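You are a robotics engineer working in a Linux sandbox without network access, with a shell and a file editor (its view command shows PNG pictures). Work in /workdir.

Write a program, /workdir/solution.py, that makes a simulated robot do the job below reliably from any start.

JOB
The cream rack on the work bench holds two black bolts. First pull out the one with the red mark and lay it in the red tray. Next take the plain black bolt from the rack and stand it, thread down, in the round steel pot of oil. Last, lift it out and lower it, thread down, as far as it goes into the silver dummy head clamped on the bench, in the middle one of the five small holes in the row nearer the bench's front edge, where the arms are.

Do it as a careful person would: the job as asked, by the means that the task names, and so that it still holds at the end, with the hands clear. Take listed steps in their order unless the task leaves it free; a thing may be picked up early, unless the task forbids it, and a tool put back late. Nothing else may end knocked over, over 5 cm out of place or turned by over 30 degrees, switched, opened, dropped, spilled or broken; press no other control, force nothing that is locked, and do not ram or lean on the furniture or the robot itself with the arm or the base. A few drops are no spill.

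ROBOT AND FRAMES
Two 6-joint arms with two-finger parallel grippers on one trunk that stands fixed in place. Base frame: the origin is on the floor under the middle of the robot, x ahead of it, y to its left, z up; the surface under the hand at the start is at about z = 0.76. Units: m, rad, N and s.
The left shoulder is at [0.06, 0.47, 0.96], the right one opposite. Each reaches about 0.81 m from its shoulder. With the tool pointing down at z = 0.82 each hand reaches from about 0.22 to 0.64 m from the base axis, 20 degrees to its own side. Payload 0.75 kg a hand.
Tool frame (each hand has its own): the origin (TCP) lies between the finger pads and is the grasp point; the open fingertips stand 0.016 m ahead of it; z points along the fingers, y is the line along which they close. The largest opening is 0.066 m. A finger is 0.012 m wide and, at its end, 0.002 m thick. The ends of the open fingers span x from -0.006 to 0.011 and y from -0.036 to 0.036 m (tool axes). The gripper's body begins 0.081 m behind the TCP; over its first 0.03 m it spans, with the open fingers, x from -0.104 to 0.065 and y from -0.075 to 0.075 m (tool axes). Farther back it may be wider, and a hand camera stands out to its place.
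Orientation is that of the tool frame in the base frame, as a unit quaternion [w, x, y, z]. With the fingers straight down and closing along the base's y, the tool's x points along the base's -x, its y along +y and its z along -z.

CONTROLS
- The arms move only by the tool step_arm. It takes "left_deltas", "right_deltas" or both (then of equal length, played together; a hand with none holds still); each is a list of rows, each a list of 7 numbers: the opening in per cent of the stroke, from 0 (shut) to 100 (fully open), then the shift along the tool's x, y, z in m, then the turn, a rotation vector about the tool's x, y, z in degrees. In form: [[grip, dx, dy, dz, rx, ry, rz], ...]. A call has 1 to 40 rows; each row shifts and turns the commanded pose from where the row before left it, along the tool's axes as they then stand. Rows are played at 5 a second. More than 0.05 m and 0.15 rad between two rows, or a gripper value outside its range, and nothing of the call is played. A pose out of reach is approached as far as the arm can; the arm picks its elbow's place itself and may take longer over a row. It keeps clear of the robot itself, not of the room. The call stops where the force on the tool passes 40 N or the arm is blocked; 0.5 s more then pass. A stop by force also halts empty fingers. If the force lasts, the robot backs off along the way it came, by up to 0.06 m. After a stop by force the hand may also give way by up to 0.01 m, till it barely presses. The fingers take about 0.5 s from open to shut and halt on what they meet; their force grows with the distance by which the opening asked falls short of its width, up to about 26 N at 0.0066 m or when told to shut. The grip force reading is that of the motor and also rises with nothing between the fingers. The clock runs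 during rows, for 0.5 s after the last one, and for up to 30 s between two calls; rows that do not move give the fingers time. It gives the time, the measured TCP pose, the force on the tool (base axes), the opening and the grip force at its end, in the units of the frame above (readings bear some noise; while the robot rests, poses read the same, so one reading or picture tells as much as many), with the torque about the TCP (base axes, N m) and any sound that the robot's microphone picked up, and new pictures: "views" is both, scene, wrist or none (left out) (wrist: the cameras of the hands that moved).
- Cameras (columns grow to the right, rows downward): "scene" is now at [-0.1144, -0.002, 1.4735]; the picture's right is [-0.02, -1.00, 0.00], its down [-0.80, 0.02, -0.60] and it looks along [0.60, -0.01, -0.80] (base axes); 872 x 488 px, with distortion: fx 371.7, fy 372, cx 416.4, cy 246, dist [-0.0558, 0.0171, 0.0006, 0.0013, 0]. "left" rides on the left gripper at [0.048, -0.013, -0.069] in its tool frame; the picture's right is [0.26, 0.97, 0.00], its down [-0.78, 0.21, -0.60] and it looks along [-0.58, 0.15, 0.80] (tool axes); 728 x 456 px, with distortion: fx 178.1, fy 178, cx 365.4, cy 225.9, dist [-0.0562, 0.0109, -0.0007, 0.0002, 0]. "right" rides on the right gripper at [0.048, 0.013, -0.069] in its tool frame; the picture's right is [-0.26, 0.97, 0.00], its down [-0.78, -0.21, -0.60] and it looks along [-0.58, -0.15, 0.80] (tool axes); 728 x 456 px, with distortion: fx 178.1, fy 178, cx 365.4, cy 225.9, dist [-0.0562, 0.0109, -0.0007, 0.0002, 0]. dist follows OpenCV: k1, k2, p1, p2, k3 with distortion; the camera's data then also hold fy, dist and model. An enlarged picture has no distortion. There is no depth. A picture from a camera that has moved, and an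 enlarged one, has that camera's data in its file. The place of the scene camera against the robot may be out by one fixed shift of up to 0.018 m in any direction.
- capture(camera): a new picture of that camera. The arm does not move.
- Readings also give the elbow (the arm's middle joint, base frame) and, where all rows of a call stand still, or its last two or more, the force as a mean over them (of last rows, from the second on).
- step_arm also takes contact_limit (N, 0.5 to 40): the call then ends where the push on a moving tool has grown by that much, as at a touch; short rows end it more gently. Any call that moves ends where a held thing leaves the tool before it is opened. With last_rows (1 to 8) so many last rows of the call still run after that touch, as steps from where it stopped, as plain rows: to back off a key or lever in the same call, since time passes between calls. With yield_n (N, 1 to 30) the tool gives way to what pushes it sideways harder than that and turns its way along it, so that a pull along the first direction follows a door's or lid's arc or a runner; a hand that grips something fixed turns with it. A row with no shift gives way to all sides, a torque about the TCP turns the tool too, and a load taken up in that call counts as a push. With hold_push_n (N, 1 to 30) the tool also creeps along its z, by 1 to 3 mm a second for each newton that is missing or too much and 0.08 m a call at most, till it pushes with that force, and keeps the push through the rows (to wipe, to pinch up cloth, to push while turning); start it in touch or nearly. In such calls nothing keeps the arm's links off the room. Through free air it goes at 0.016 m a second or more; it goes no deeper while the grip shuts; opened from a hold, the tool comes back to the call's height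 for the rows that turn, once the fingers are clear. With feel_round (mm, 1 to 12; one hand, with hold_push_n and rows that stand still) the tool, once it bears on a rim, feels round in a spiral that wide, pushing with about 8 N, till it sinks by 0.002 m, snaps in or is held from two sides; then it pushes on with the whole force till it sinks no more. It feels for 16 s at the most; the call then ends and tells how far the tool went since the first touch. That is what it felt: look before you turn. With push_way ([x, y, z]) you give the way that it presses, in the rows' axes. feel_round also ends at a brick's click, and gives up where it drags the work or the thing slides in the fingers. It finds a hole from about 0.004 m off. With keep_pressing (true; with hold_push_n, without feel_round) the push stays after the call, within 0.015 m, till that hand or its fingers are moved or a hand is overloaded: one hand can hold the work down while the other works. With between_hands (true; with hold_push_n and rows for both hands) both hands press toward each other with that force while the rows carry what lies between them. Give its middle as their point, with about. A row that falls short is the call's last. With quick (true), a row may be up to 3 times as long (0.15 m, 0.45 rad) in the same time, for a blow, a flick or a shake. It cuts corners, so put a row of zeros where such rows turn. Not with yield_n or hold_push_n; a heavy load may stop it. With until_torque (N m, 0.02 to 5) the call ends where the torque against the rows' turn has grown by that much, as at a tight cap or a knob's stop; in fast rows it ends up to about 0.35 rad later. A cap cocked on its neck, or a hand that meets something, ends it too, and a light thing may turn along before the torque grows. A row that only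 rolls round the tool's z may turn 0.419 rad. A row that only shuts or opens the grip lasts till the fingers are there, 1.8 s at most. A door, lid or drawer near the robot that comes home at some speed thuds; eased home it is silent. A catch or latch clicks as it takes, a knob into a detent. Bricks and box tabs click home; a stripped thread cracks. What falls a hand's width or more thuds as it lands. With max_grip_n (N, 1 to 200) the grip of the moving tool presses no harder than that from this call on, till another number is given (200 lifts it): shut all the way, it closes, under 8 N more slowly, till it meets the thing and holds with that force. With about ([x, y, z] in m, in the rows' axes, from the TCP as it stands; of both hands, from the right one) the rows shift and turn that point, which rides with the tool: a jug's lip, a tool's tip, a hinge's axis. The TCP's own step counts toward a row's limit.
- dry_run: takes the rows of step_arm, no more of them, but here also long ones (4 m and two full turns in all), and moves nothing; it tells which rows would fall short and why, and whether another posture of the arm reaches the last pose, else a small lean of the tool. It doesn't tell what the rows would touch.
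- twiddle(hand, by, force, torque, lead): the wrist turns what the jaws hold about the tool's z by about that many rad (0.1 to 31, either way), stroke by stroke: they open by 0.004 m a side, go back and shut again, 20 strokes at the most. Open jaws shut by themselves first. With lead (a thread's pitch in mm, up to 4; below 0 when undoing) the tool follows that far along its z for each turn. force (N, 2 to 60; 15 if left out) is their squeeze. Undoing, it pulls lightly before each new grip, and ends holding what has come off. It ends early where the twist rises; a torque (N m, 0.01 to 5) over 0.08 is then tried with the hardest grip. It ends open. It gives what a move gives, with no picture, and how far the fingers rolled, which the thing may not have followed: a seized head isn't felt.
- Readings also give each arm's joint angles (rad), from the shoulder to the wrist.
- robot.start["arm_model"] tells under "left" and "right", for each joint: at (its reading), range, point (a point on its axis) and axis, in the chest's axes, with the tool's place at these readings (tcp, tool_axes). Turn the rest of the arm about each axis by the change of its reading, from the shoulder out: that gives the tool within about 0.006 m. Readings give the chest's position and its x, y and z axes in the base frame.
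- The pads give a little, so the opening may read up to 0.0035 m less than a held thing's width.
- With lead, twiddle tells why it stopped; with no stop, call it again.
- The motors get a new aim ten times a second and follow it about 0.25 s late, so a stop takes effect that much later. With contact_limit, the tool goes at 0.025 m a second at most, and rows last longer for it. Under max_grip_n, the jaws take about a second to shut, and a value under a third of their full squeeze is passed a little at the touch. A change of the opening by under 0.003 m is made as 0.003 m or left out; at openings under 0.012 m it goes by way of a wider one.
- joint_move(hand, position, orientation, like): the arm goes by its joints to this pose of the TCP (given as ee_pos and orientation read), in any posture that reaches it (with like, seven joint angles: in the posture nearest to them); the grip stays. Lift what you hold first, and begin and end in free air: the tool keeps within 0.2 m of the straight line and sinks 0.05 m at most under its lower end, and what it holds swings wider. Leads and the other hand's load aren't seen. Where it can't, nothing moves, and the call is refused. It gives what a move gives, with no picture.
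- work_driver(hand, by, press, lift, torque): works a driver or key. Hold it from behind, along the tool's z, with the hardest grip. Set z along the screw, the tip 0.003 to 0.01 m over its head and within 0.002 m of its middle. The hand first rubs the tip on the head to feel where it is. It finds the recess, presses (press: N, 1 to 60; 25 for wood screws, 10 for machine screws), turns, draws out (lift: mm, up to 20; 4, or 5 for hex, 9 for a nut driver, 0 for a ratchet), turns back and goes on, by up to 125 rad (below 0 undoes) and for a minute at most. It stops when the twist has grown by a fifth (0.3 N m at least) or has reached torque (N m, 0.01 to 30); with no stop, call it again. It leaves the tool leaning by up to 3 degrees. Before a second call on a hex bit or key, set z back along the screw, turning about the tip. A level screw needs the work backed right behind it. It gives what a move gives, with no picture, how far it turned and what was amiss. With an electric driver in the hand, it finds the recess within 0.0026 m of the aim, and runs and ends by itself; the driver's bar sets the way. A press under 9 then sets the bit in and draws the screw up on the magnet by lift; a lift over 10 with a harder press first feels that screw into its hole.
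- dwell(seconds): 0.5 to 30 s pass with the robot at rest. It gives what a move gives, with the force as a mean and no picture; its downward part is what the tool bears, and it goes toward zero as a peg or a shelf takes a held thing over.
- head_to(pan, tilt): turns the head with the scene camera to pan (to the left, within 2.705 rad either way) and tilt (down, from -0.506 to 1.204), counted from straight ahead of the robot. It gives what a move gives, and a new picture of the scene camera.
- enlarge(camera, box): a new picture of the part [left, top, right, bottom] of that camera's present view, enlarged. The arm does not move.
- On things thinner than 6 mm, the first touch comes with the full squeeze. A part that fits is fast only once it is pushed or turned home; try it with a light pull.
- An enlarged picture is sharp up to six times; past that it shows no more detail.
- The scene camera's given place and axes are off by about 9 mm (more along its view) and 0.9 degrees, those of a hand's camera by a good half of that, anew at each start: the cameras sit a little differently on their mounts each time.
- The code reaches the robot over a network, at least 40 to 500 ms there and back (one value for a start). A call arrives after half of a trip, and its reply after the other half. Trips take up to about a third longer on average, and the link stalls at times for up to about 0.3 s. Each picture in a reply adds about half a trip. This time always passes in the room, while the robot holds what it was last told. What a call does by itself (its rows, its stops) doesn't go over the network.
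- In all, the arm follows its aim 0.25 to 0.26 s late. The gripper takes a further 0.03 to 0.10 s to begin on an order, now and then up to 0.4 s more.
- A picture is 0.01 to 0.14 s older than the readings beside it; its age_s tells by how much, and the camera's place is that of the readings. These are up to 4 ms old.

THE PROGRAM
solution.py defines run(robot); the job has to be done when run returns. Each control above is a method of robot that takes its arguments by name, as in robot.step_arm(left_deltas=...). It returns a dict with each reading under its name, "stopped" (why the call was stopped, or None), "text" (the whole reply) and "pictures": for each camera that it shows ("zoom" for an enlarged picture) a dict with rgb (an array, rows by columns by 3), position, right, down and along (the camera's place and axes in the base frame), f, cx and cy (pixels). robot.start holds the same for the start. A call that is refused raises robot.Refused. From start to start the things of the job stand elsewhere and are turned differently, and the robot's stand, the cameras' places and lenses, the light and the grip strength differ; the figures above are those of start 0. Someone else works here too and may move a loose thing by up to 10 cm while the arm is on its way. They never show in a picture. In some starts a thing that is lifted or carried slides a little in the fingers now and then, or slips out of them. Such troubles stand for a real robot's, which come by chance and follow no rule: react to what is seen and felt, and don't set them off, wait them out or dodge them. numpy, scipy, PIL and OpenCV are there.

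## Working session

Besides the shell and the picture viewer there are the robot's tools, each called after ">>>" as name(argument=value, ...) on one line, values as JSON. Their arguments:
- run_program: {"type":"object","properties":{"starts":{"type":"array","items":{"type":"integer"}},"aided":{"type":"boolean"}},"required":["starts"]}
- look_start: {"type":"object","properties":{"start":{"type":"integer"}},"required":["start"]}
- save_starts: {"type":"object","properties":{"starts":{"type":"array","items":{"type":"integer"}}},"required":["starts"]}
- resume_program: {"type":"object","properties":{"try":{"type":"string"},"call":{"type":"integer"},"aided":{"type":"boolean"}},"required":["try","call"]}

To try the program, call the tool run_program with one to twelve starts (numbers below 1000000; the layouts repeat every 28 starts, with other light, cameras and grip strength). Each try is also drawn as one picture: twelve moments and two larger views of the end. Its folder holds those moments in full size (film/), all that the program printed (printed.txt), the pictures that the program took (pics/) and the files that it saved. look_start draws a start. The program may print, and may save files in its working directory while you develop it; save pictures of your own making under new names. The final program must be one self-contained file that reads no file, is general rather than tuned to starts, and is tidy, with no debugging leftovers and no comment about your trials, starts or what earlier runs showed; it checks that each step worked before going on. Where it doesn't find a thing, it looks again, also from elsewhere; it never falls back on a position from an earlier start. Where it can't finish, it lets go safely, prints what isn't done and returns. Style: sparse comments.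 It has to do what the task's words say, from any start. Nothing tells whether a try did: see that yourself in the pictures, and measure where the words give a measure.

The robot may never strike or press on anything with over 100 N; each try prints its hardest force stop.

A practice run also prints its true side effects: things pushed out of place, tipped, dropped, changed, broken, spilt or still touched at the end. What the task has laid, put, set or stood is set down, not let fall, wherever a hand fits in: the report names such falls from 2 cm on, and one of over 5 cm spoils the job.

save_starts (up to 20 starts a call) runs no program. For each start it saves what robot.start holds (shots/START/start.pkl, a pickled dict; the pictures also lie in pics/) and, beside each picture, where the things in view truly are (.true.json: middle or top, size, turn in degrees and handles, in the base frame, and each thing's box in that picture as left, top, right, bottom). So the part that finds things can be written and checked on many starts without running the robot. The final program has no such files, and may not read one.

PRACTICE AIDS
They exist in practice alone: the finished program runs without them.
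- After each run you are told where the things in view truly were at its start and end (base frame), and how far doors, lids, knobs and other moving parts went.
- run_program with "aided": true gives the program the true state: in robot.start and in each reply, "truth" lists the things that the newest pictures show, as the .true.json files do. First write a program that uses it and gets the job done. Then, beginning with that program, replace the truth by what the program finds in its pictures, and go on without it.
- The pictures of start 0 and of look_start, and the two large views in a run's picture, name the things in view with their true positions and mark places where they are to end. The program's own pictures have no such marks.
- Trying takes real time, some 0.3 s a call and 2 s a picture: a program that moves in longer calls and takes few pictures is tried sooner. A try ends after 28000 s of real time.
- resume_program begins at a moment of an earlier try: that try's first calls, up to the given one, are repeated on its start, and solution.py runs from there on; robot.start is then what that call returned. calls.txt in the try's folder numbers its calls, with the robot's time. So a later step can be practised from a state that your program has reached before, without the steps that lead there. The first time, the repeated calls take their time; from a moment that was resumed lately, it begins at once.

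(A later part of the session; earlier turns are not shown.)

```bash
cd /workdir; cat src/a_kin.py src/b_cal.py
```

```text
"""Put the red-marked bolt in the tray, oil the plain bolt and set it in the dummy head.

The arms and cameras are calibrated on the hole patterns of the head and the rack.
All places are in the frame that this gives: the base frame with the bench at BENCH.
"""
import functools
import itertools
from collections import namedtuple

import cv2
import numpy as np
from scipy.ndimage import map_coordinates
from scipy.optimize import least_squares
from scipy.spatial.transform import Rotation
from scipy.special import expit

UP = np.array([0.0, 0.0, 1.0])
DEG = np.pi / 180

# Sizes of the things, in m.
BENCH = 0.76
BENCH_MIDDLE, BENCH_HALF = np.array([0.5, 0.1, BENCH]), np.array([0.34, 0.7, 0.2])
HEAD_TOP, RACK_TOP = BENCH + 0.114, BENCH + 0.06
RACK_FLOOR = BENCH + 0.006
HOLE_DEPTH = 0.102
BOLT_LENGTH, SHANK_LENGTH, THREAD_LENGTH = 0.142, 0.129, 0.04
POT_RIM, POT_FLOOR, OIL_LEVEL, POT_RADIUS = BENCH + 0.06, BENCH + 0.004, BENCH + 0.008, 0.039
TRAY_RIM, TRAY_FLOOR, TRAY_HALF, TRAY_DRAFT = BENCH + 0.04, BENCH + 0.004, np.array([0.085, 0.055]), 0.04
# Holes as x, y, z and radius, from the middle of the top face.
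HOLES = {
    'head': np.array([(0, 0.096 * k, 0, 0.0265) for k in (-1.5, -0.5, 0.5, 1.5)]
                     + [(x, 0.096 * k, -0.001, 0.0057) for x in (-0.0477, 0.0477) for k in range(-2, 3)]),
    'rack': np.array([(0.05 * k, y, 0, 0.0063) for k in range(-2, 3) for y in (-0.022, 0.022)]),
}

# The robot. Joint angles are kept with the right arm's signs and without the fixed third joint.
HANDS = ('right', 'left')
OTHER = {'right': 'left', 'left': 'right'}
SHOULDER = {'right': np.array([0.06, -0.47, 0.96]), 'left': np.array([0.06, 0.47, 0.96])}
SIGN = {'right': np.ones(6), 'left': np.array([-1, 1, 1, -1, 1, -1.0])}
ELBOW_OFFSET, UPPER_ARM, FOREARM, HAND_LENGTH = 0.05955, 0.3, 0.3, 0.1998
LOWEST = np.array([-2.2, -1.7, 0.45, -2.9, -1.72, -2.9])
HIGHEST = np.array([2.2, 1.15, 3.0, 2.9, 2.1, 2.9])
STROKE = 0.066


class Trouble(Exception):
    """A step did not work."""


# ---------------------------------------------------------------- geometry

def unit(v):
    v = np.asarray(v, float)
    return v / np.linalg.norm(v, axis=-1, keepdims=True)


def turn(vector):
    return cv2.Rodrigues(np.array(vector, float))[0]


def rotvec(R):
    return Rotation.from_matrix(R).as_rotvec()


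def frame(p=(0, 0, 0), R=None):
    T = np.eye(4)
    T[:3, 3] = p
    if R is not None:
        T[:3, :3] = R
    return T


def inverse(T):
    return frame(-T[:3, :3].T @ T[:3, 3], T[:3, :3].T)


def apply(T, points):
    return np.asarray(points) @ T[:3, :3].T + T[:3, 3]


def nudge(six):
    return frame(six[:3], turn(six[3:]))


def gap(A, B):
    """Shift and turn from pose A to pose B, in A's axes."""
    D = inverse(A) @ B
    return np.r_[D[:3, 3], rotvec(D[:3, :3])]


def shifted(T, v):
    return frame(T[:3, 3] + v, T[:3, :3])


def between(A, B, part):
    return A @ nudge(gap(A, B) * part)


def flat(azimuth):
    azimuth = np.asarray(azimuth, float)
    return np.stack([np.cos(azimuth), np.sin(azimuth), 0 * azimuth], -1)


def bearing(hand, p):
    return np.arctan2(p[1] - SHOULDER[hand][1], p[0] - SHOULDER[hand][0])


def pointing(p, azimuth, pitch, roll=0.0):
    """Tool pose whose fingers point along the azimuth and down by the pitch."""
    return frame(p, turn(azimuth * UP) @ turn([0, np.pi / 2 + pitch, 0]) @ turn(roll * UP))


def slopes(function, x, step=1e-5):
    y = function(x)
    return np.column_stack([(function(x + step * e) - y) / step for e in np.eye(len(x))])


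# ---------------------------------------------------------------- kinematics

def links(hand, q, extra=(0, 0, 0)):
    """Frames of the upper arm (at the shoulder), the forearm (at the elbow) and the tool."""
    upper = frame(SHOULDER[hand], turn([0, 0, q[0]]) @ turn([0, q[1], 0]))
    fore = upper @ frame([ELBOW_OFFSET, 0, UPPER_ARM + extra[0]], turn([0, q[2], 0]))
    wrist = turn([0, 0, q[3]]) @ turn([0, q[4], 0]) @ turn([0, 0, q[5]])
    tool = fore @ frame((FOREARM + extra[1]) * UP + (HAND_LENGTH + extra[2]) * wrist[:, 2], wrist)
    return upper, fore, tool


def forward(hand, q):
    return links(hand, q)[2]


def gravity_load(hand, q):
    """Rough torque of the arm's own weight about each joint."""
    upper, fore, tool = links(hand, q)
    wrist = apply(fore, FOREARM * UP)
    masses = [(1, 0.8, apply(upper, 0.2 * UP)), (2, 0.8, apply(fore, 0.19 * UP)), (5, 0.75, apply(tool, -0.11 * UP))]
    axes = [UP, upper[:3, 1], upper[:3, 1], fore[:3, 2], fore[:3, :3] @ [-np.sin(q[3]), np.cos(q[3]), 0], tool[:3, 2]]
    pivots = [upper[:3, 3], upper[:3, 3], fore[:3, 3], wrist, wrist, wrist]
    load = np.zeros(6)
    for j, (axis, pivot) in enumerate(zip(axes, pivots)):
        lever = sum(mass * (centre - pivot) for last, mass, centre in masses if last >= j)
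        load[j] = 9.81 * (axis[1] * lever[0] - axis[0] * lever[1])
    return load


def postures(hand, T):
    """The elbow-up joint angles, within the joints' ranges, that put the tool at T."""
    w = T[:3, 3] - HAND_LENGTH * T[:3, 2] - SHOULDER[hand]
    span, upper = np.linalg.norm(w), np.hypot(ELBOW_OFFSET, UPPER_ARM)
    if not 0.05 < span < upper + FOREARM:
        return []
    bend = np.arctan2(ELBOW_OFFSET, UPPER_ARM)
    shoulder = np.arccos(w[2] / span) - np.arccos((upper ** 2 + span ** 2 - FOREARM ** 2) / (2 * upper * span)) - bend
    elbow = np.arccos((span ** 2 - upper ** 2 - FOREARM ** 2) / (2 * upper * FOREARM)) + bend
    waist = np.arctan2(w[1], w[0])
    R = (turn([0, 0, waist]) @ turn([0, shoulder + elbow, 0])).T @ T[:3, :3]
    found = []
    for s in (1, -1):
        q = np.array([waist, shoulder, elbow, np.arctan2(s * R[1, 2], s * R[0, 2]),
                      s * np.arccos(np.clip(R[2, 2], -1, 1)), np.arctan2(s * R[2, 1], -s * R[2, 0])])
        if (q > LOWEST).all() and (q < HIGHEST).all():
            found.append(q)
    return found


def posture_near(hand, T, q):
    return min(postures(hand, T), key=lambda c: np.abs(c - q).sum(), default=None)


# ---------------------------------------------------------------- clearance

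def box(T, low, high):
    low, high = np.array(low, float), np.array(high, float)
    return T @ frame((low + high) / 2), (high - low) / 2


def lattice(low, high, spacing):
    counts = np.ceil((np.array(high) - low) / spacing).astype(int) + 1
    return np.array(list(itertools.product(*map(np.linspace, low, high, counts))))


# Sections through a finger: z, least x, greatest x, thickness.
FINGER = np.array([(17, -3, 8, 1), (5, -8, 10, 7), (-8, -13, 13, 13), (-21, -18, 16, 19), (-35, -23, 19, 25),
                   (-50, -29, 27, 28), (-61, -26, 25, 28), (-72, -22, 22, 28)]) / 1000
ARM_PARTS = (((-0.03, -0.035, 0.06), (0.09, 0.035, 0.33)), ((-0.035, -0.04, -0.03), (0.035, 0.04, 0.32)))
FOREARM_POINTS = lattice(*ARM_PARTS[1], 0.045)


def palm_parts(hand):
    side = 0.013 if hand == 'right' else -0.013
    return [((-0.026, -0.077, -0.102), (0.022, 0.077, -0.071)), ((-0.117, -0.03, -0.14), (-0.03, 0.03, -0.093)),
            ((0.022, side - 0.013, -0.09), (0.066, side + 0.013, -0.074)),
            ((0.044, side - 0.013, -0.074), (0.056, side + 0.013, -0.066)), ((-0.04, -0.035, -0.2), (0.033, 0.035, -0.102))]


def hand_boxes(hand, T, width):
    parts = palm_parts(hand)
    sections = np.vstack([np.linspace(FINGER[0], FINGER[3], 8), FINGER[4:]])
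    for pair in zip(sections, sections[1:]):
        (far, back, _, _), (near, _, front, thick) = np.min(pair, 0), np.max(pair, 0)
        parts += [((back, width / 2, far), (front, width / 2 + thick, near)),
                  ((back, -width / 2 - thick, far), (front, -width / 2, near))]
    return [box(T, *part) for part in parts]


def arm_boxes(hand, frames, width):
    return [box(T, *part) for T, part in zip(frames, ARM_PARTS)] + hand_boxes(hand, frames[2], width)


@functools.cache
def hand_points(hand, millimetres):
    half = millimetres / 2000
    fingers = [lattice((back, half, z), (front, half + thick, z), 0.015) for z, back, front, thick in FINGER]
    return np.vstack([*fingers, *(f * [1, -1, 1] for f in fingers), *(lattice(*part, 0.02) for part in palm_parts(hand))])


def arm_points(hand, frames, width):
    return np.vstack([apply(frames[2], hand_points(hand, round(1000 * width))), apply(frames[1], FOREARM_POINTS)])


def clearance(points, boxes):
    """Least distance of the points from the boxes; below zero inside."""
    least = 1.0
    middle = points.mean(0)
    radius = np.linalg.norm(points - middle, axis=1).max()
    for T, half in boxes:
        if np.linalg.norm(np.maximum(np.abs((middle - T[:3, 3]) @ T[:3, :3]) - half, 0)) > radius + min(least, 0.05):
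            continue
        d = np.abs((points - T[:3, 3]) @ T[:3, :3]) - half
        least = min(least, (np.linalg.norm(np.maximum(d, 0), axis=1) + np.minimum(d.max(1), 0)).min())
    return least


# ---------------------------------------------------------------- pictures

class View:
    """A picture with its camera's pose: x to the right, y down, z along the view."""

    def __init__(self, camera, picture):
        self.camera = camera
        self.rgb = np.asarray(picture['rgb'])
        self.grey = self.rgb.mean(2).astype(np.float32)
        self.f = np.array([picture['f'], picture.get('fy', picture['f'])], float)
        self.centre = np.array([picture['cx'], picture['cy']], float)
        self.dist = np.array(picture.get('dist', np.zeros(5)), float)
        U, _, V = np.linalg.svd(np.column_stack([picture['right'], picture['down'], picture['along']]))
        self.reading = frame(picture['position'], U @ V)
        self.pose = self.reading
        self.screen([], [])

    @property
    def eye(self):
        return self.pose[:3, 3]

    def project(self, points, pose=None):
        pose = self.pose if pose is None else pose
        d = (np.asarray(points) - pose[:3, 3]) @ pose[:3, :3]
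        depth = np.maximum(d[..., 2], 0.3 * np.hypot(d[..., 0], d[..., 1]) + 1e-6)
        x, y = d[..., 0] / depth, d[..., 1] / depth
        k1, k2, p1, p2, k3 = self.dist
        r2 = x * x + y * y
        k = 1 + r2 * (k1 + r2 * (k2 + r2 * k3))
        return np.stack([x * k + 2 * p1 * x * y + p2 * (r2 + 2 * x * x),
                         y * k + 2 * p2 * x * y + p1 * (r2 + 2 * y * y)], -1) * self.f + self.centre

    def rays(self, pixels):
        K = np.array([[self.f[0], 0, self.centre[0]], [0, self.f[1], self.centre[1]], [0, 0, 1]])
        xy = cv2.undistortPointsIter(np.array(pixels, float).reshape(-1, 1, 2), K, self.dist, None, None,
                                     (cv2.TERM_CRITERIA_COUNT, 30, 0)).reshape(-1, 2)
        return unit(np.c_[xy, np.ones(len(xy))]) @ self.pose[:3, :3].T

    def on_level(self, pixels, z):
        rays = self.rays(pixels)
        return self.eye + rays * (z - self.eye[2]) / np.minimum(rays[:, 2:], -0.02)

    def scale(self, points):
        """Pixels per metre at the points."""
        return self.f[0] / np.maximum((np.asarray(points) - self.eye) @ self.pose[:3, 2], 0.02)

    def shows(self, points, border=0):
        uv = self.project(points)
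        return ((uv >= border) & (uv <= np.array(self.grey.shape[::-1]) - 1 - border)).all(-1)

    def tones(self):
        """Logarithm of the colours, with the picture's usual grey as zero."""
        tones = np.log(blurred(self.rgb.astype(np.float32), 0.7) + 15)
        pale = (self.grey > np.percentile(self.grey, 40)) & (np.ptp(tones, axis=2) < 0.35)
        return tones - np.median(tones[pale] if pale.any() else tones[0], axis=0)

    def screen(self, solid, dark):
        """Note what hides things: solid boxes what lies behind them, dark ones all along the same ray."""
        rows, columns = np.mgrid[2:self.grey.shape[0] + 2:4, 2:self.grey.shape[1] + 2:4]
        rays = self.rays(np.stack([columns, rows], -1))
        free = np.where(ray_lengths(self.eye, rays, dark) < 9, 0, ray_lengths(self.eye, rays, solid))
        self.free = np.pad(free.reshape(rows.shape), 1)
        return self

    def sees(self, points, pixels=None):
        pixels = self.project(points) if pixels is None else pixels
        cell = np.clip(pixels // 4 + 1, 0, np.array(self.free.shape[::-1]) - 1).astype(int)
        return np.linalg.norm(points - self.eye, axis=-1) < self.free[cell[..., 1], cell[..., 0]]

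    def tones_at(self, pixels):
        return cv2.remap(self.tones, pixels.astype(np.float32), None, cv2.INTER_LINEAR, borderMode=cv2.BORDER_REPLICATE)

    def step(self, inside, outside, stations):
        """How much these pairs of pixels look like a bolt's edge, from 0 to 1: dark steel, or thread amber with oil."""
        red, green, blue = np.moveaxis(self.tones_at(outside) - self.tones_at(inside), -1, 0)
        step = np.maximum(np.maximum(red, green), blue)
        step = np.maximum(step, np.where(stations < THREAD_LENGTH, blue - red, np.where(stations > SHANK_LENGTH, -0.5, -0.2) * green))
        return np.maximum(step, 0) / (np.abs(step) + 0.4)


def ray_lengths(eye, rays, boxes):
    lengths = np.full(len(rays), 9.0)
    for T, half in boxes:
        start, way = (eye - T[:3, 3]) @ T[:3, :3], rays @ T[:3, :3] + 1e-9
        near, far = ((s * half * np.sign(way) - start) / way for s in (-1, 1))
        near = near.max(1)
        lengths = np.where((near > 0.025) & (near < far.min(1)), np.minimum(lengths, near), lengths)
    return lengths


def sample(image, pixels):
    return map_coordinates(image, [pixels[..., 1], pixels[..., 0]], order=1, cval=np.nan)


def blurred(image, sigma):
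    return cv2.GaussianBlur(image, (0, 0), max(sigma, 0.5))


def brightening_edges(grey, pixels, normals, reach):
    """Along each normal, the offset of the sharpest step from dark to bright, and its height."""
    offsets = np.arange(-reach - 1.5, reach + 1.51, 0.5)
    profile = np.nan_to_num(sample(grey, pixels[:, None] + offsets[:, None] * normals[:, None]), nan=-1e4)
    rise = profile[:, 4:] - profile[:, :-4]
    offsets = offsets[2:-2]
    peak = rise.argmax(1)
    height = rise.max(1)
    weight = np.clip(rise - 0.6 * height[:, None], 1e-9, None) * (np.abs(offsets - offsets[peak, None]) < 2.1)
    sound = (profile.min(1) >= 0) & (peak > 0) & (peak < len(offsets) - 1)
    return weight @ offsets / weight.sum(1), np.where(sound, height, 0)


def dark_spots(view):
    """Dark ellipses on a bright ground, as column, row and long diameter."""
    grey = blurred(view.grey, 0.6)
    ring = np.linspace(0, 2 * np.pi, 16, endpoint=False)
    spots = []
    for level in (45, 65, 90, 120, 150):
        for outline in cv2.findContours((grey < level).astype(np.uint8), cv2.RETR_LIST, cv2.CHAIN_APPROX_NONE)[0]:
            area = -cv2.contourArea(outline, True)
            if len(outline) < 5 or area <= 0:
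                continue
            middle, (short, long), angle = cv2.fitEllipse(outline)
            if not 2 < long < 400 or short < 0.15 * long:
                continue
            if abs(area / (np.pi * short * long / 4) - 1) > (0.1 if area > 40 else 0.35):
                continue
            around = np.c_[(0.6 * short + 2.5) * np.cos(ring), (0.6 * long + 2.5) * np.sin(ring)]
            outside = sample(grey, middle + around @ turn(angle * DEG * UP)[:2, :2].T)
            inside = sample(grey, np.array([middle]))[0]
            if np.percentile(outside, 20) > max(1.5 * inside, 70):
                spots.append((abs(level - (inside + np.median(outside)) / 2), *middle, long + 1, short + 1))
    kept = []
    for _, u, v, long, short in sorted(spots):
        if all(np.hypot(u - k[0], v - k[1]) > 0.4 * short + 1.5 for k in kept):
            kept.append((u, v, long))
    return np.array(kept).reshape(-1, 3)


def find_pattern(views, name, height):
    """Middle and turn of the head's or the rack's hole pattern, wherever it lies on the bench."""
    holes = HOLES[name]
    seen, radii = [], []
    for view in views:
        spots = dark_spots(view)
        if len(spots):
            points = view.on_level(spots[:, :2], height)
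            seen.append(points[:, 0] + 1j * points[:, 1])
            radii.append(spots[:, 2] / view.scale(points) / 2)
    if not seen:
        return None
    seen, radii = np.concatenate(seen), np.concatenate(radii)
    model = holes[:, 0] + 1j * holes[:, 1]
    alike = np.abs(np.log(radii / holes[:, 3:])) < 0.4
    best, found = 0.55 * len(holes), None
    for a, b in itertools.combinations(range(len(holes)), 2):
        for i, j in itertools.product(np.flatnonzero(alike[a]), np.flatnonzero(alike[b])):
            spin = (seen[j] - seen[i]) / (model[b] - model[a])
            if abs(abs(spin) - 1) > 0.07:
                continue
            middle = seen[i] - spin * model[a]
            misses = np.where(alike, np.abs((middle + spin * model)[:, None] - seen), 1).min(1)
            score = np.exp(-(misses / 0.006) ** 2).sum()
            if score > best:
                best, found = score, (middle.real, middle.imag, np.angle(spin ** 2) / 2)
    return found


def match_spots(view, holes, doubt):
    """Pairs of hole and dark spot, for a camera whose direction is in doubt by that angle."""
    spots = dark_spots(view)
    if len(spots) < 3:
        return [], []
    seen, wanted = view.rays(spots[:, :2]), unit(holes[:, :3] - view.eye)
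    ratio = spots[:, 2] / (2 * holes[:, 3] * view.scale(holes[:, :3]))[:, None]
    possible = (wanted @ seen.T > np.cos(doubt)) & (ratio > 0.55) & (ratio < 2.2)
    weight = np.where(holes[:, 3] > 0.01, 2, 1)
    best, pairs = 4.5, ([], [])
    for (a, i), (b, j) in itertools.combinations(zip(*np.nonzero(possible)), 2):
        apart = np.linalg.norm(wanted[a] - wanted[b])
        if apart < 0.1 or abs(np.linalg.norm(seen[i] - seen[j]) - apart) > 0.1 * apart:
            continue
        spin = Rotation.align_vectors(wanted[[a, b]], seen[[i, j]])[0]
        misses = np.where(possible, np.linalg.norm(wanted[:, None] - spin.apply(seen), axis=2), 1)
        score = weight @ np.exp(-(misses.min(1) / 0.015) ** 2)
        if score > best and spin.magnitude() < doubt:
            hit = np.flatnonzero(misses.min(1) < 0.02)
            best, pairs = score, (hit, spots[misses.argmin(1)[hit], :2])
    return pairs


# ---------------------------------------------------------------- calibration

class Calibration:
    """A Kalman filter over the places of the head and the rack and the flaws of arms and cameras."""

    # Shift and tilt of the base, joint offsets, sag under load, link lengths, camera mount.
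    ARM_SPREAD = np.r_[[0.003] * 3, [0.25 * DEG] * 2, np.array([0.7, 0.7, 1, 2, 2, 2]) * DEG,
                       np.array([0.05, 0.2, 0.3]) * DEG, [0.001] * 3, [0.004] * 3, [0.5 * DEG] * 3]
    PART = {'head': slice(0, 4), 'rack': slice(4, 8), 'scene': slice(8, 17),
            'right': slice(17, 40), 'left': slice(40, 63)}
    JITTER = np.r_[[0.0003] * 3, [0.05 * DEG] * 3]

    def __init__(self):
        spread = np.r_[0.03, 0.03, 0.0003, 3 * DEG, 0.03, 0.03, 0.0003, 3 * DEG,
                       [0.007] * 3, [0.8 * DEG] * 3, [0.01] * 3, self.ARM_SPREAD, self.ARM_SPREAD]
        self.x = np.zeros(len(spread))
        self.cov = np.diag(spread ** 2)

    def place(self, name, x=None):
        four = (self.x if x is None else x)[self.PART[name]]
        return frame(four[:3], turn(four[3] * UP))

    def holes(self, x=None):
        return np.vstack([np.c_[apply(self.place(name, x), holes[:, :3]), holes[:, 3]] for name, holes in HOLES.items()])

    def joint_errors(self, hand, q, flaws):
        errors = flaws[5:11].copy()
        errors[[1, 2, 4]] += flaws[11:14] * gravity_load(hand, q)[[1, 2, 4]]
        return errors

    def links(self, hand, q, x=None):
        """True frames of the arm whose joints read q."""
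        flaws = (self.x if x is None else x)[self.PART[hand]]
        base = frame(SHOULDER[hand] + flaws[:3], turn([*flaws[3:5], 0])) @ frame(-SHOULDER[hand])
        return [base @ T for T in links(hand, q + self.joint_errors(hand, q, flaws), flaws[14:17])]

    def joints_for(self, hand, T, near):
        """Joint readings at which the tool truly is at T."""
        aim, q = T, near
        for _ in range(3):
            errors = self.joint_errors(hand, q, self.x[self.PART[hand]])
            q = posture_near(hand, aim, q + errors)
            if q is None:
                raise Trouble('a pose is out of reach')
            q = q - errors
            aim = T @ inverse(self.links(hand, q)[2]) @ aim
        return q

    def camera(self, camera, reading, q, x=None):
        flaws = (self.x if x is None else x)[self.PART[camera]]
        if camera == 'scene':
            return shifted(reading @ nudge(flaws[:6]), flaws[6:])
        return self.links(camera, q, x)[2] @ inverse(forward(camera, q)) @ reading @ nudge(flaws[17:])

    def learn(self, view, q):
        """Fit the view's pose to the holes that it shows. Tells whether it showed enough of them."""
        before = self.camera(view.camera, view.reading, q)
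        mean = np.r_[self.x[:8], np.zeros(6)]
        G = slopes(lambda x: np.r_[x[:8], gap(before, self.camera(view.camera, view.reading, q, x))], self.x)
        cov = G @ self.cov @ G.T + np.diag(np.r_[np.zeros(8), self.JITTER ** 2])
        root = np.linalg.cholesky(cov)

        def fit(misses, start):
            def residuals(w):
                z = mean + root @ w
                e = misses(self.holes(z), before @ nudge(z[8:]))
                return np.r_[np.sign(e) * np.sqrt(2 * np.log1p(e * e / 2)), w]
            result = least_squares(residuals, start, x_scale='jac', max_nfev=30)
            view.pose = before @ nudge((mean + root @ result.x)[8:])
            return result

        view.pose = before
        holes = self.holes()
        shown = np.flatnonzero(view.shows(holes[:, :3]))
        if len(shown) < 3:
            return False
        spread = slopes(lambda z: unit(apply(inverse(before @ nudge(z[8:])), self.holes(z)[shown, :3])).ravel(), mean)
        doubt = 3 * np.linalg.norm((spread @ root).reshape(len(shown), -1), axis=1).max()
        w = np.zeros(14)
        if doubt * view.f[0] > 4:
            hit, pixels = match_spots(view, holes[shown], min(doubt + 0.02, 0.2))
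            if len(hit) < 3:
                return False
            for noise in (0.03 * view.f[0], 0.006 * view.f[0]):
                w = fit(lambda h, T: (view.project(h[shown[hit], :3], T) - pixels).ravel() / noise, w).x
        for reach in (2.5, 1.5):
            owner, spoke, pixels, normals, noise = hole_edges(view, self.holes(mean + root @ w), reach)
            if len(owner) < 30 or len(set(owner)) < 3:
                view.pose = before
                return False
            result = fit(lambda h, T: ((view.project(h[owner, :3] + spoke, T) - pixels) * normals).sum(1) / noise, w)
            w = result.x
        if np.median(np.abs(result.fun[:-14])) > 0.7 or np.abs(w).max() > 7:
            view.pose = before
            return False
        gain = self.cov @ G.T @ np.linalg.inv(root).T
        self.x = self.x + gain @ w
        self.cov = self.cov - gain @ (np.eye(14) - np.linalg.inv(result.jac.T @ result.jac)) @ gain.T
        return True


def hole_edges(view, holes, reach):
    """Measured points on the holes' rims, each with its hole and its offset from that hole's middle."""
    holes_shown = np.flatnonzero(view.shows(holes[:, :3], -40))
    counts = np.where(holes[holes_shown, 3] > 0.01, 32, 12)
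    owner = np.repeat(holes_shown, counts)
    angle = np.concatenate([np.linspace(0, 2 * np.pi, n, endpoint=False) for n in counts])
    spoke = holes[owner, 3:] * flat(angle)
    pixels = view.project(holes[owner, :3] + spoke)
    along = view.project(holes[owner, :3] + holes[owner, 3:] * flat(angle + 0.01)) - pixels
    normals = unit(np.c_[-along[:, 1], along[:, 0]] + 1e-12)
    scale = view.scale(holes[owner, :3])
    offset, height = brightening_edges(view.grey, pixels, normals, reach * max(1, 0.0006 * np.median(scale)))
    good = (height > 25) & view.sees(holes[owner, :3] + spoke + 0.004 * UP)
    pixels = pixels + offset[:, None] * normals
    return owner[good], spoke[good], pixels[good], normals[good], np.hypot(0.4, 0.00025 * scale[good])
```

```bash
cd /workdir; cat src/b_see.py src/c_arm.py src/d_cell.py
```

```text
# ---------------------------------------------------------------- finding things

def fit_patch(view, colour, level, outline, guesses, least_area):
    """Fit an outline to each patch of a colour on the bench. Gives the parameters of the best fit, or None.

    The outline gives, for parameters and rays, how far outside the thing each ray passes.
    """
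    step = max(1, int(0.0015 * view.scale(view.on_level([view.centre], level))[0]))
    rows, columns = np.mgrid[:colour.shape[0]:step, :colour.shape[1]:step]
    pixels = np.stack([columns, rows], -1)
    rays = view.rays(pixels).reshape(*rows.shape, 3)
    points = view.on_level(pixels, level).reshape(rays.shape)
    seen = view.sees(points) & (np.abs(points - BENCH_MIDDLE) < BENCH_HALF).all(-1)
    count, labels = cv2.connectedComponents((colour[::step, ::step] & seen).astype(np.uint8))
    best, found = 0.75, None
    for label in range(1, count):
        inside = points[labels == label]
        area = len(inside) * (step / view.scale(inside[0])) ** 2
        if area < least_area:
            continue
        patch = cv2.fillConvexPoly(np.zeros(rows.shape), cv2.convexHull(pixels[labels == label] // step), 1)
        middle = inside.mean(0)
        near = seen & (np.linalg.norm(points - middle, axis=-1) < np.linalg.norm(inside - middle, axis=1).max() + 0.05)
        for guess in guesses(middle):
            for softness in (0.006, 0.0015):
                guess = least_squares(lambda v: expit(-outline(v, rays[near]) / softness) - patch[near], guess,
                                      x_scale='jac', max_nfev=20).x
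            drawn, shown = outline(guess, rays[near]) < 0, patch[near] > 0
            overlap = (drawn & shown).sum() / (drawn | shown).sum()
            if overlap > best and shown.sum() > 0.6 * (outline(guess, rays.reshape(-1, 3)) < 0).sum():
                best, found = overlap, guess
    return found


def crossing(view, rays, z):
    return view.eye[:2] + rays[:, :2] * (z - view.eye[2]) / np.minimum(rays[:, 2:], -0.02)


def find_tray(view):
    """The frame in the middle of the red tray's rim."""
    def outline(v, rays):
        spin = turn(v[2] * UP)[:2, :2]
        return np.min([(np.abs((crossing(view, rays, z) - v[:2]) @ spin) - TRAY_HALF + TRAY_DRAFT * (TRAY_RIM - z)).max(1)
                       for z in np.linspace(BENCH, TRAY_RIM, 6)], axis=0)

    red, green, blue = view.tones.transpose(2, 0, 1)
    found = fit_patch(view, red - np.maximum(green, blue) > 0.35, BENCH + 0.02, outline,
                      lambda p: [(*p[:2], yaw * DEG) for yaw in (0, 60, 120)], 0.006)
    return None if found is None else frame((*found[:2], TRAY_RIM), turn(found[2] * UP))


def find_pot(view):
    """The frame in the middle of the pot's rim, from the part of the oil that shows inside it."""
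    def outline(v, rays):
        return np.max([np.linalg.norm(crossing(view, rays, z) - v, axis=1) for z in (OIL_LEVEL, POT_RIM)], axis=0) - POT_RADIUS

    red, green, blue = view.tones.transpose(2, 0, 1)
    oil = (np.minimum(red, green) - blue > 0.2) & (green > -1) | (view.rgb[..., :2].min(2) > 245)
    found = fit_patch(view, oil, OIL_LEVEL + 0.01, outline,
                      lambda p: [crossing(view, unit([p - view.eye]), (OIL_LEVEL + POT_RIM) / 2)[0]], 0.0006)
    return None if found is None else frame((*found, POT_RIM))


# Places along a bolt at which its outline is tested, and its radius there.
STATIONS = np.r_[np.linspace(0.005, 0.122, 19), 0.131, 0.137]
GIRTH = np.interp(STATIONS, [0.038, 0.04, 0.108, 0.114, 0.128, 0.131, 0.134], [48, 44, 44, 48, 48, 93, 80]) / 1e4


def bolt_evidence(view, tips, axes, slack):
    """For each supposed bolt, how well the picture shows its outline, and how much of that is in sight."""
    middles = tips[:, None] + STATIONS[:, None] * axes[:, None]
    pixels = view.project(middles)
    spokes = view.project(middles + 0.001 * unit(np.cross(axes, tips - view.eye))[:, None]) - pixels
    inner, outer = (1000 * r[:, None] * spokes for r in (np.maximum(GIRTH - 1.3 * slack, 0), GIRTH + slack))
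    sides = [view.step(pixels + s * inner, pixels + s * outer, STATIONS) for s in (-1, 1)]
    seen = view.sees(middles, pixels)
    evidence = ((0.4 * np.maximum(*sides) + 0.6 * np.minimum(*sides)) * seen).sum(1)
    sight = seen.sum(1)
    for end, way, radius in ((0, -1, 0.0037), (BOLT_LENGTH, 1, 0.0078)):
        point = tips + end * axes
        cosine = np.abs((unit(point - view.eye) * axes).sum(1, keepdims=True))
        stretch = way * axes / np.sqrt(np.maximum(1 - cosine ** 2, 0.04))
        inside, outside = (view.project(point + (radius * cosine + d) * stretch)[:, None] for d in (-1.5 * slack, 1.5 * slack))
        seen = 2 * view.sees(point)
        evidence, sight = evidence + seen * view.step(inside, outside, np.array([end]))[:, 0], sight + seen
    return evidence, sight


def fit_bolt(views, supposed, guesses):
    """Breed the guesses, in m, till they fit the pictures. Gives the best tip and axis, and the evidence for them.

    Supposed turns guesses into tips, axes and how unlikely they are.
    """
    random, first = np.random.default_rng(0), guesses
    for slack in np.maximum(np.geomspace(0.003, 0.0003, 30), 0.0007):
        tips, axes, odds = supposed(guesses)
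        evidence, sight = np.sum([np.hstack([bolt_evidence(view, tips[k:k + 20000], axes[k:k + 20000], slack)
                                             for k in range(0, len(tips), 20000)]) for view in views], axis=0)
        best = np.argsort(odds + 0.15 * sight - evidence)[:100]
        a, b, c = guesses[best][random.integers(100, size=(3, 1500))]
        stride, jitter = random.uniform(0, 1, (2, 1500, 1)) ** 2
        young = a + stride * (b - c) + 2 * jitter * random.normal(0, slack, a.shape)
        young = np.where(random.uniform(size=a.shape) < 0.06, random.choice(first, len(a)), young)
        guesses = np.vstack([guesses[best], young])
    best = best[:30]
    return tips[best].mean(0), unit(axes[best].mean(0)), evidence[best].mean(), sight[best].mean()


def measure_bolt(views, prior, pivot, spread):
    """The frame of a bolt that is near the prior one, or None.

    The spread is that of the shift, in the bolt's axes, of the point at the pivot's height, and of the two leans.
    """
    lever = 0.07
    spread = np.array(spread) * [1, 1, 1, lever, lever]

    def supposed(d):
        axes = unit(np.c_[d[:, 3:], np.full(len(d), lever)])
        return apply(prior, d[:, :3] + pivot * (UP - axes)), axes @ prior[:3, :3].T, np.log1p((d / spread) ** 2 / 3).sum(1)

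    tip, axis, evidence, sight = fit_bolt(views, supposed, spread * np.random.default_rng(0).standard_t(4, (12000, 5)))
    measure_bolt.last = evidence, sight
    if evidence < max(3.5, 0.25 * sight):
        return None
    y = unit(prior[:3, 1] - axis * (prior[:3, 1] @ axis))
    return frame(tip, np.column_stack([np.cross(y, axis), y, axis]))


def band_redness(view, pose):
    """How red the side of the bolt's head is."""
    band = apply(pose, 0.0075 * flat(np.linspace(0, 2 * np.pi, 48))[:, None] + np.linspace(0.133, 0.139, 4)[:, None] * UP)
    facing = (band - apply(pose, 0.136 * UP)) @ unit(view.eye - pose[:3, 3]) > 0
    red, green, blue = view.tones_at(view.project(band))[facing].T
    return np.percentile(red - np.maximum(green, blue), 70)


# ---------------------------------------------------------------- arms

class Arm:
    """One arm. Each joint is aimed past its goal by as much as it sticks and sags."""

    SAG = np.array([0, -0.21, -0.1, -0.5, -0.55, 0]) * DEG
    FRICTION = np.array([0.17, 0.45, 0.3, 0.32, 0.27, 0.3]) * DEG
    LOAD_FRICTION = np.array([0, 0.1, 0.06, 0, 0, 0]) * DEG

    def __init__(self, cell, hand):
        self.cell, self.hand = cell, hand
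        self.read()
        self.aim = self.q.copy()
        self.opening = STROKE
        self.bias = np.zeros((2, 6))
        self.held = None

    def read(self):
        reply, hand = self.cell.reply, self.hand
        q = np.delete(reply[hand + '_joint angles'], 2) * SIGN[hand]
        w, x, y, z = reply[hand + '_orientation']
        T = frame(reply[hand + '_ee_pos'], Rotation.from_quat([x, y, z, w]).as_matrix())
        weight = np.r_[[5.0] * 3, [0.5] * 3]
        J = slopes(lambda v: weight * gap(T, forward(hand, v)), q)
        self.q = q - np.linalg.solve(J.T @ J + np.eye(6), J.T @ (weight * gap(T, forward(hand, q))))
        self.width = reply[hand + '_width']
        self.force = np.array(reply[hand + '_contact_force'])

    @property
    def tool(self):
        return self.cell.cal.links(self.hand, self.q)[2]

    def boxes(self):
        return arm_boxes(self.hand, self.cell.cal.links(self.hand, self.q), self.width)

    def lag(self, q, way):
        load = gravity_load(self.hand, q)
        return (self.SAG * load + way * (self.FRICTION + self.LOAD_FRICTION * np.abs(load))
                + self.bias[0] * (1 - way) / 2 + self.bias[1] * (1 + way) / 2)

    def learn_lag(self, way):
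        miss = np.clip(0.7 * (self.aim - self.q - self.lag(self.q, way)), -0.5 * DEG, 0.5 * DEG)
        self.bias = np.clip(self.bias + miss * np.array([way < -0.9, way > 0.9]), -1.5 * DEG, 1.5 * DEG)

    def play(self, aims, rest=1, **options):
        """Play one row for each aim. Gives the reason for a stop, or None."""
        grip = float(np.clip(100 * self.opening / STROKE, 0, 100))
        poses = [forward(self.hand, q) for q in [self.aim, *aims]]
        rows = []
        for A, B in zip(poses, poses[1:]):
            step = gap(A, B)
            parts = int(max(np.linalg.norm(step[:3]) / 0.04, np.linalg.norm(step[3:]) / 0.12)) + 1
            for k in range(parts):
                step = gap(between(A, B, k / parts), between(A, B, (k + 1) / parts))
                rows.append([grip, *step[:3].tolist(), *(step[3:] / DEG).tolist()])
        rows += [[grip, 0, 0, 0, 0, 0, 0]] * rest
        for first in range(0, len(rows), 40):
            stop = self.cell.call('step_arm', views='none', **{self.hand + '_deltas': rows[first:first + 40]}, **options)
            if stop:
                self.aim = self.q + self.lag(self.q, np.zeros(6))
                return stop
        if len(aims):
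            self.aim = aims[-1]
        return None

    def swing(self, q):
        """Go by the joints, through free air."""
        aim = q + self.lag(q, np.tanh((q - self.q) / (0.5 * DEG)))
        T = forward(self.hand, aim)
        x, y, z, w = Rotation.from_matrix(T[:3, :3]).as_quat()
        stop = self.cell.call('joint_move', hand=self.hand, position=T[:3, 3].tolist(),
                              orientation=[float(v) for v in (w, x, y, z)],
                              like=np.insert(aim * SIGN[self.hand], 2, 0).tolist())
        self.aim = self.q + self.lag(self.q, np.zeros(6)) if stop else aim
        return stop

    def follow(self, stops):
        """Go from posture to posture, easing off and on at each."""
        aims, start = [], self.q
        for stop in stops:
            way = np.tanh((stop - start) / (0.5 * DEG))
            count = int(np.abs((stop - start) * [1.6, 1.6, 1.3, 0.7, 1, 0.7]).max() / (4.5 * DEG)) + 2
            part = np.arange(1, count + 1) / count
            aims += [q + self.lag(q, way) for q in start + np.outer(part - np.sin(2 * np.pi * part) / 10, stop - start)]
            start = stop
        return self.play(aims)

    def glide(self, T, step=0.012, free=True, **options):
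        """Move the tool along a straight line to T."""
        start = self.tool
        way_to_go = gap(start, T)
        count = int(max(np.linalg.norm(way_to_go[:3]), 0.3 * np.linalg.norm(way_to_go[3:])) / step) + 1
        q, aims = self.q, []
        for k in range(1, count + 1):
            previous, q = q, self.cell.cal.joints_for(self.hand, between(start, T, k / count), q)
            way = np.tanh((q - previous) * count / (0.1 * DEG))
            aims.append(q + self.lag(q, way))
        stop = self.play(aims, **options)
        if free and not stop:
            self.learn_lag(way)
        return stop

    def ease(self, T, onward):
        """Come to T with each joint already going the way that leads on to the onward pose."""
        goal = self.cell.cal.joints_for(self.hand, T, self.q)
        ahead = self.cell.cal.joints_for(self.hand, onward, goal) - goal
        way = np.where(ahead < 0, -1.0, 1.0)
        run_up = way * np.maximum(np.abs(ahead), 0.7 * DEG)
        aims = [goal - run_up + self.lag(goal, -way)] * 3
        aims += [goal - part * run_up + self.lag(goal, way) for part in (1, 0.75, 0.5, 0.25, 0)]
        stop = self.play(aims)
        if not stop:
            self.learn_lag(way)
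        return stop

    def grip(self, opening, **options):
        self.opening = opening
        return self.play([], rest=3, **options)


# ---------------------------------------------------------------- the cell

class Cell:
    """The robot with what it knows of the bench."""

    # Where the hands go to be calibrated: place from the head, swerve, pitch and roll in degrees.
    SHOWS = ((-0.22, 0.08, 0.16, 0, 85, 0), (-0.25, 0.1, 0.14, 20, 75, 55), (-0.1, 0.0, 0.15, -15, 50, -40),
             (-0.22, -0.02, 0.13, 25, 30, 10), (-0.26, 0.06, 0.18, -10, 80, -55), (-0.18, 0.05, 0.15, 0, 60, 30),
             (-0.3, 0.12, 0.15, 10, 70, 0))

    def __init__(self, robot):
        self.robot = robot
        self.reply = robot.start
        self.cal = Calibration()
        self.arms = {hand: Arm(self, hand) for hand in HANDS}
        self.lens = {name: View(name, picture) for name, picture in robot.start['pictures'].items()}
        self.mount = {hand: inverse(forward(hand, arm.q)) @ self.lens[hand].reading for hand, arm in self.arms.items()}
        self.tray = self.pot = None
        self.bolts = {}

    def call(self, control, **arguments):
        self.reply = getattr(self.robot, control)(**arguments)
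        for arm in self.arms.values():
            arm.read()
        for arm in self.arms.values():
            if arm.held and arm.width < 0.005:
                bolt = arm.held
                bolt.let_go()
                bolt.lost = True
                raise Trouble(f'the {bolt.name} bolt slipped out of the {arm.hand} hand')
        return self.reply['stopped']

    def joints(self, camera):
        return self.arms[camera].q if camera in self.arms else None

    def placed(self, view):
        view.pose = self.cal.camera(view.camera, view.reading, self.joints(view.camera))
        return view

    def turn_head(self, pan, tilt):
        self.call('head_to', pan=pan, tilt=tilt)
        self.lens['scene'] = View('scene', self.reply['pictures']['scene'])
        return self.placed(self.lens['scene'])

    def aimed(self, camera):
        """The camera's lens at its present pose."""
        if camera in self.arms:
            self.lens[camera].reading = forward(camera, self.arms[camera].q) @ self.mount[camera]
        return self.placed(self.lens[camera])

    def look(self, camera, points=None, margin=0.02):
        """A new picture, enlarged round the points if they fill only a part of it."""
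        if points is not None:
            lens = self.aimed(camera)
            points = np.reshape(points, (-1, 3))
            size = np.array(lens.grey.shape[::-1])
            pixels, pad = lens.project(points), margin * lens.scale(points)[:, None]
            low, high = np.clip((pixels - pad).min(0), 0, size), np.clip((pixels + pad).max(0), 0, size)
            half = size / 2 * max(((high - low) / size).max(), 1 / 6)
            if half[0] < 0.4 * size[0]:
                middle = np.clip((low + high) / 2, half, size - half)
                corners = np.r_[middle - half, middle + half].round().astype(int).tolist()
                return self.placed(View(camera, self.robot.enlarge(camera=camera, box=corners)['pictures']['zoom']))
        return self.placed(View(camera, self.robot.capture(camera=camera)['pictures'][camera]))

    def learn(self, view):
        return self.cal.learn(view, self.joints(view.camera))

    # Obstacles

    def fixtures(self):
        head, rack = self.cal.place('head'), self.cal.place('rack')
        room = np.eye(4)
        return [box(room, (-1, -2, 0), (2, 2, BENCH)),
                box(room, (-0.5, -0.7, 0), (0.185, 0.7, 0.835)),
                *(box(frame(SHOULDER[hand]), (-0.085, -0.085, -0.2), (0.085, 0.085, 0.03)) for hand in HANDS),
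                box(head, (-0.1, -0.245, -0.2), (0.12, 0.225, 0)),
                box(head, (-0.125, -0.25, -0.2), (-0.1, 0.25, -0.06)),
                box(head, (-0.125, -0.19, -0.2), (-0.085, -0.12, 0.014)),
                box(head, (-0.125, 0.15, -0.2), (-0.085, 0.25, 0.014)),
                box(head, (-0.19, 0.235, -0.2), (0.2, 0.8, -0.095)),
                box(head, (-0.15, 0.255, -0.2), (0.2, 0.8, 0.185)),
                box(rack, (-0.125, -0.044, -0.1), (0.125, 0.044, 0)),
                box(rack, (-0.125, -0.21, -0.1), (0.16, -0.075, 0.014)),
                box(rack, (-0.105, -0.21, -0.1), (0.16, -0.092, 0.026)),
                box(rack, (0.02, -0.21, -0.1), (0.16, -0.075, 0.07))]

    def obstacles(self, hand=None, spare=None):
        """Boxes round all that this hand has to keep clear of; with no hand, the arms are left out."""
        boxes = self.fixtures()
        if self.tray is not None:
            x, y = TRAY_HALF
            for s in (-1, 1):
                boxes.append((self.tray @ frame((s * (x + 0.003), 0, -0.03)), np.array([0.007, y + 0.01, 0.03])))
                boxes.append((self.tray @ frame((0, s * (y + 0.003), -0.03)), np.array([x + 0.01, 0.007, 0.03])))
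            boxes.append(box(self.tray, (-x, -y, -0.1), (x, y, TRAY_FLOOR - TRAY_RIM)))
        if self.pot is not None:
            boxes += [box(self.pot @ spin, (-0.04, -0.014, -0.1), (0.04, 0.014, 0)) for spin in AZIMUTHS[:18:3]]
        for bolt in self.bolts.values():
            if bolt is not spare and not (bolt.holder and hand in (None, bolt.holder.hand)):
                boxes += bolt.boxes()
        return boxes + (self.arms[OTHER[hand]].boxes() if hand else [])

    def travel(self, arm, goal):
        """Bring the arm to that posture, round what is in the way."""
        if arm.follow(route(arm, goal, self.obstacles(arm.hand))):
            raise Trouble(f'the {arm.hand} arm was stopped on its way')

    def go(self, arm, T, near):
        self.travel(arm, self.cal.joints_for(arm.hand, T, near))

    def park(self, arm):
        if np.abs(arm.q - parking(arm.hand)).max() > 0.05:
            self.travel(arm, parking(arm.hand))

    def calibrate(self, arm):
        """Show the hand's camera the holes from several sides."""
        side = np.sign(SHOULDER[arm.hand][1])
        head = self.cal.place('head')
        learnt = 0
        for x, y, z, swerve, pitch, roll in self.SHOWS:
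            p = apply(head, (x, y if side > 0 else -y - 0.15, z))
            T = pointing(p, bearing(arm.hand, p) + side * swerve * DEG, pitch * DEG, side * roll * DEG)
            q = min(postures(arm.hand, T), key=strain, default=None)
            if q is not None and clearance(arm_points(arm.hand, links(arm.hand, q), STROKE), self.obstacles(arm.hand)) > 0.035:
                self.travel(arm, q)
                self.call('dwell', seconds=0.5)
                learnt += self.learn(self.look(arm.hand))
            if learnt == 5:
                break
        if learnt < 3:
            raise Trouble(f"the {arm.hand} hand's camera does not find the holes")

    def survey(self):
        """Find the head and the rack with the scene camera."""
        for pan in (0.0, -0.25, 0.25):
            self.turn_head(pan, 0.85)
            views = [self.look('scene', [(0.42, y, 0.83), (0.8, y, 0.87)], 0.03) for y in (-0.25, 0.12)]
            found = {name: find_pattern(views, name, top) for name, top in (('head', HEAD_TOP), ('rack', RACK_TOP))}
            if all(found.values()):
                break
        else:
            raise Trouble('the dummy head or the rack is not in sight')
        for name, top in (('head', HEAD_TOP), ('rack', RACK_TOP)):
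            x, y, yaw = found[name]
            self.cal.x[self.cal.PART[name]] = x, y, top, yaw
        if not self.learn(self.look('scene', self.cal.holes()[:, :3], 0.03)):
            raise Trouble('the holes of the head and the rack cannot be measured')
```

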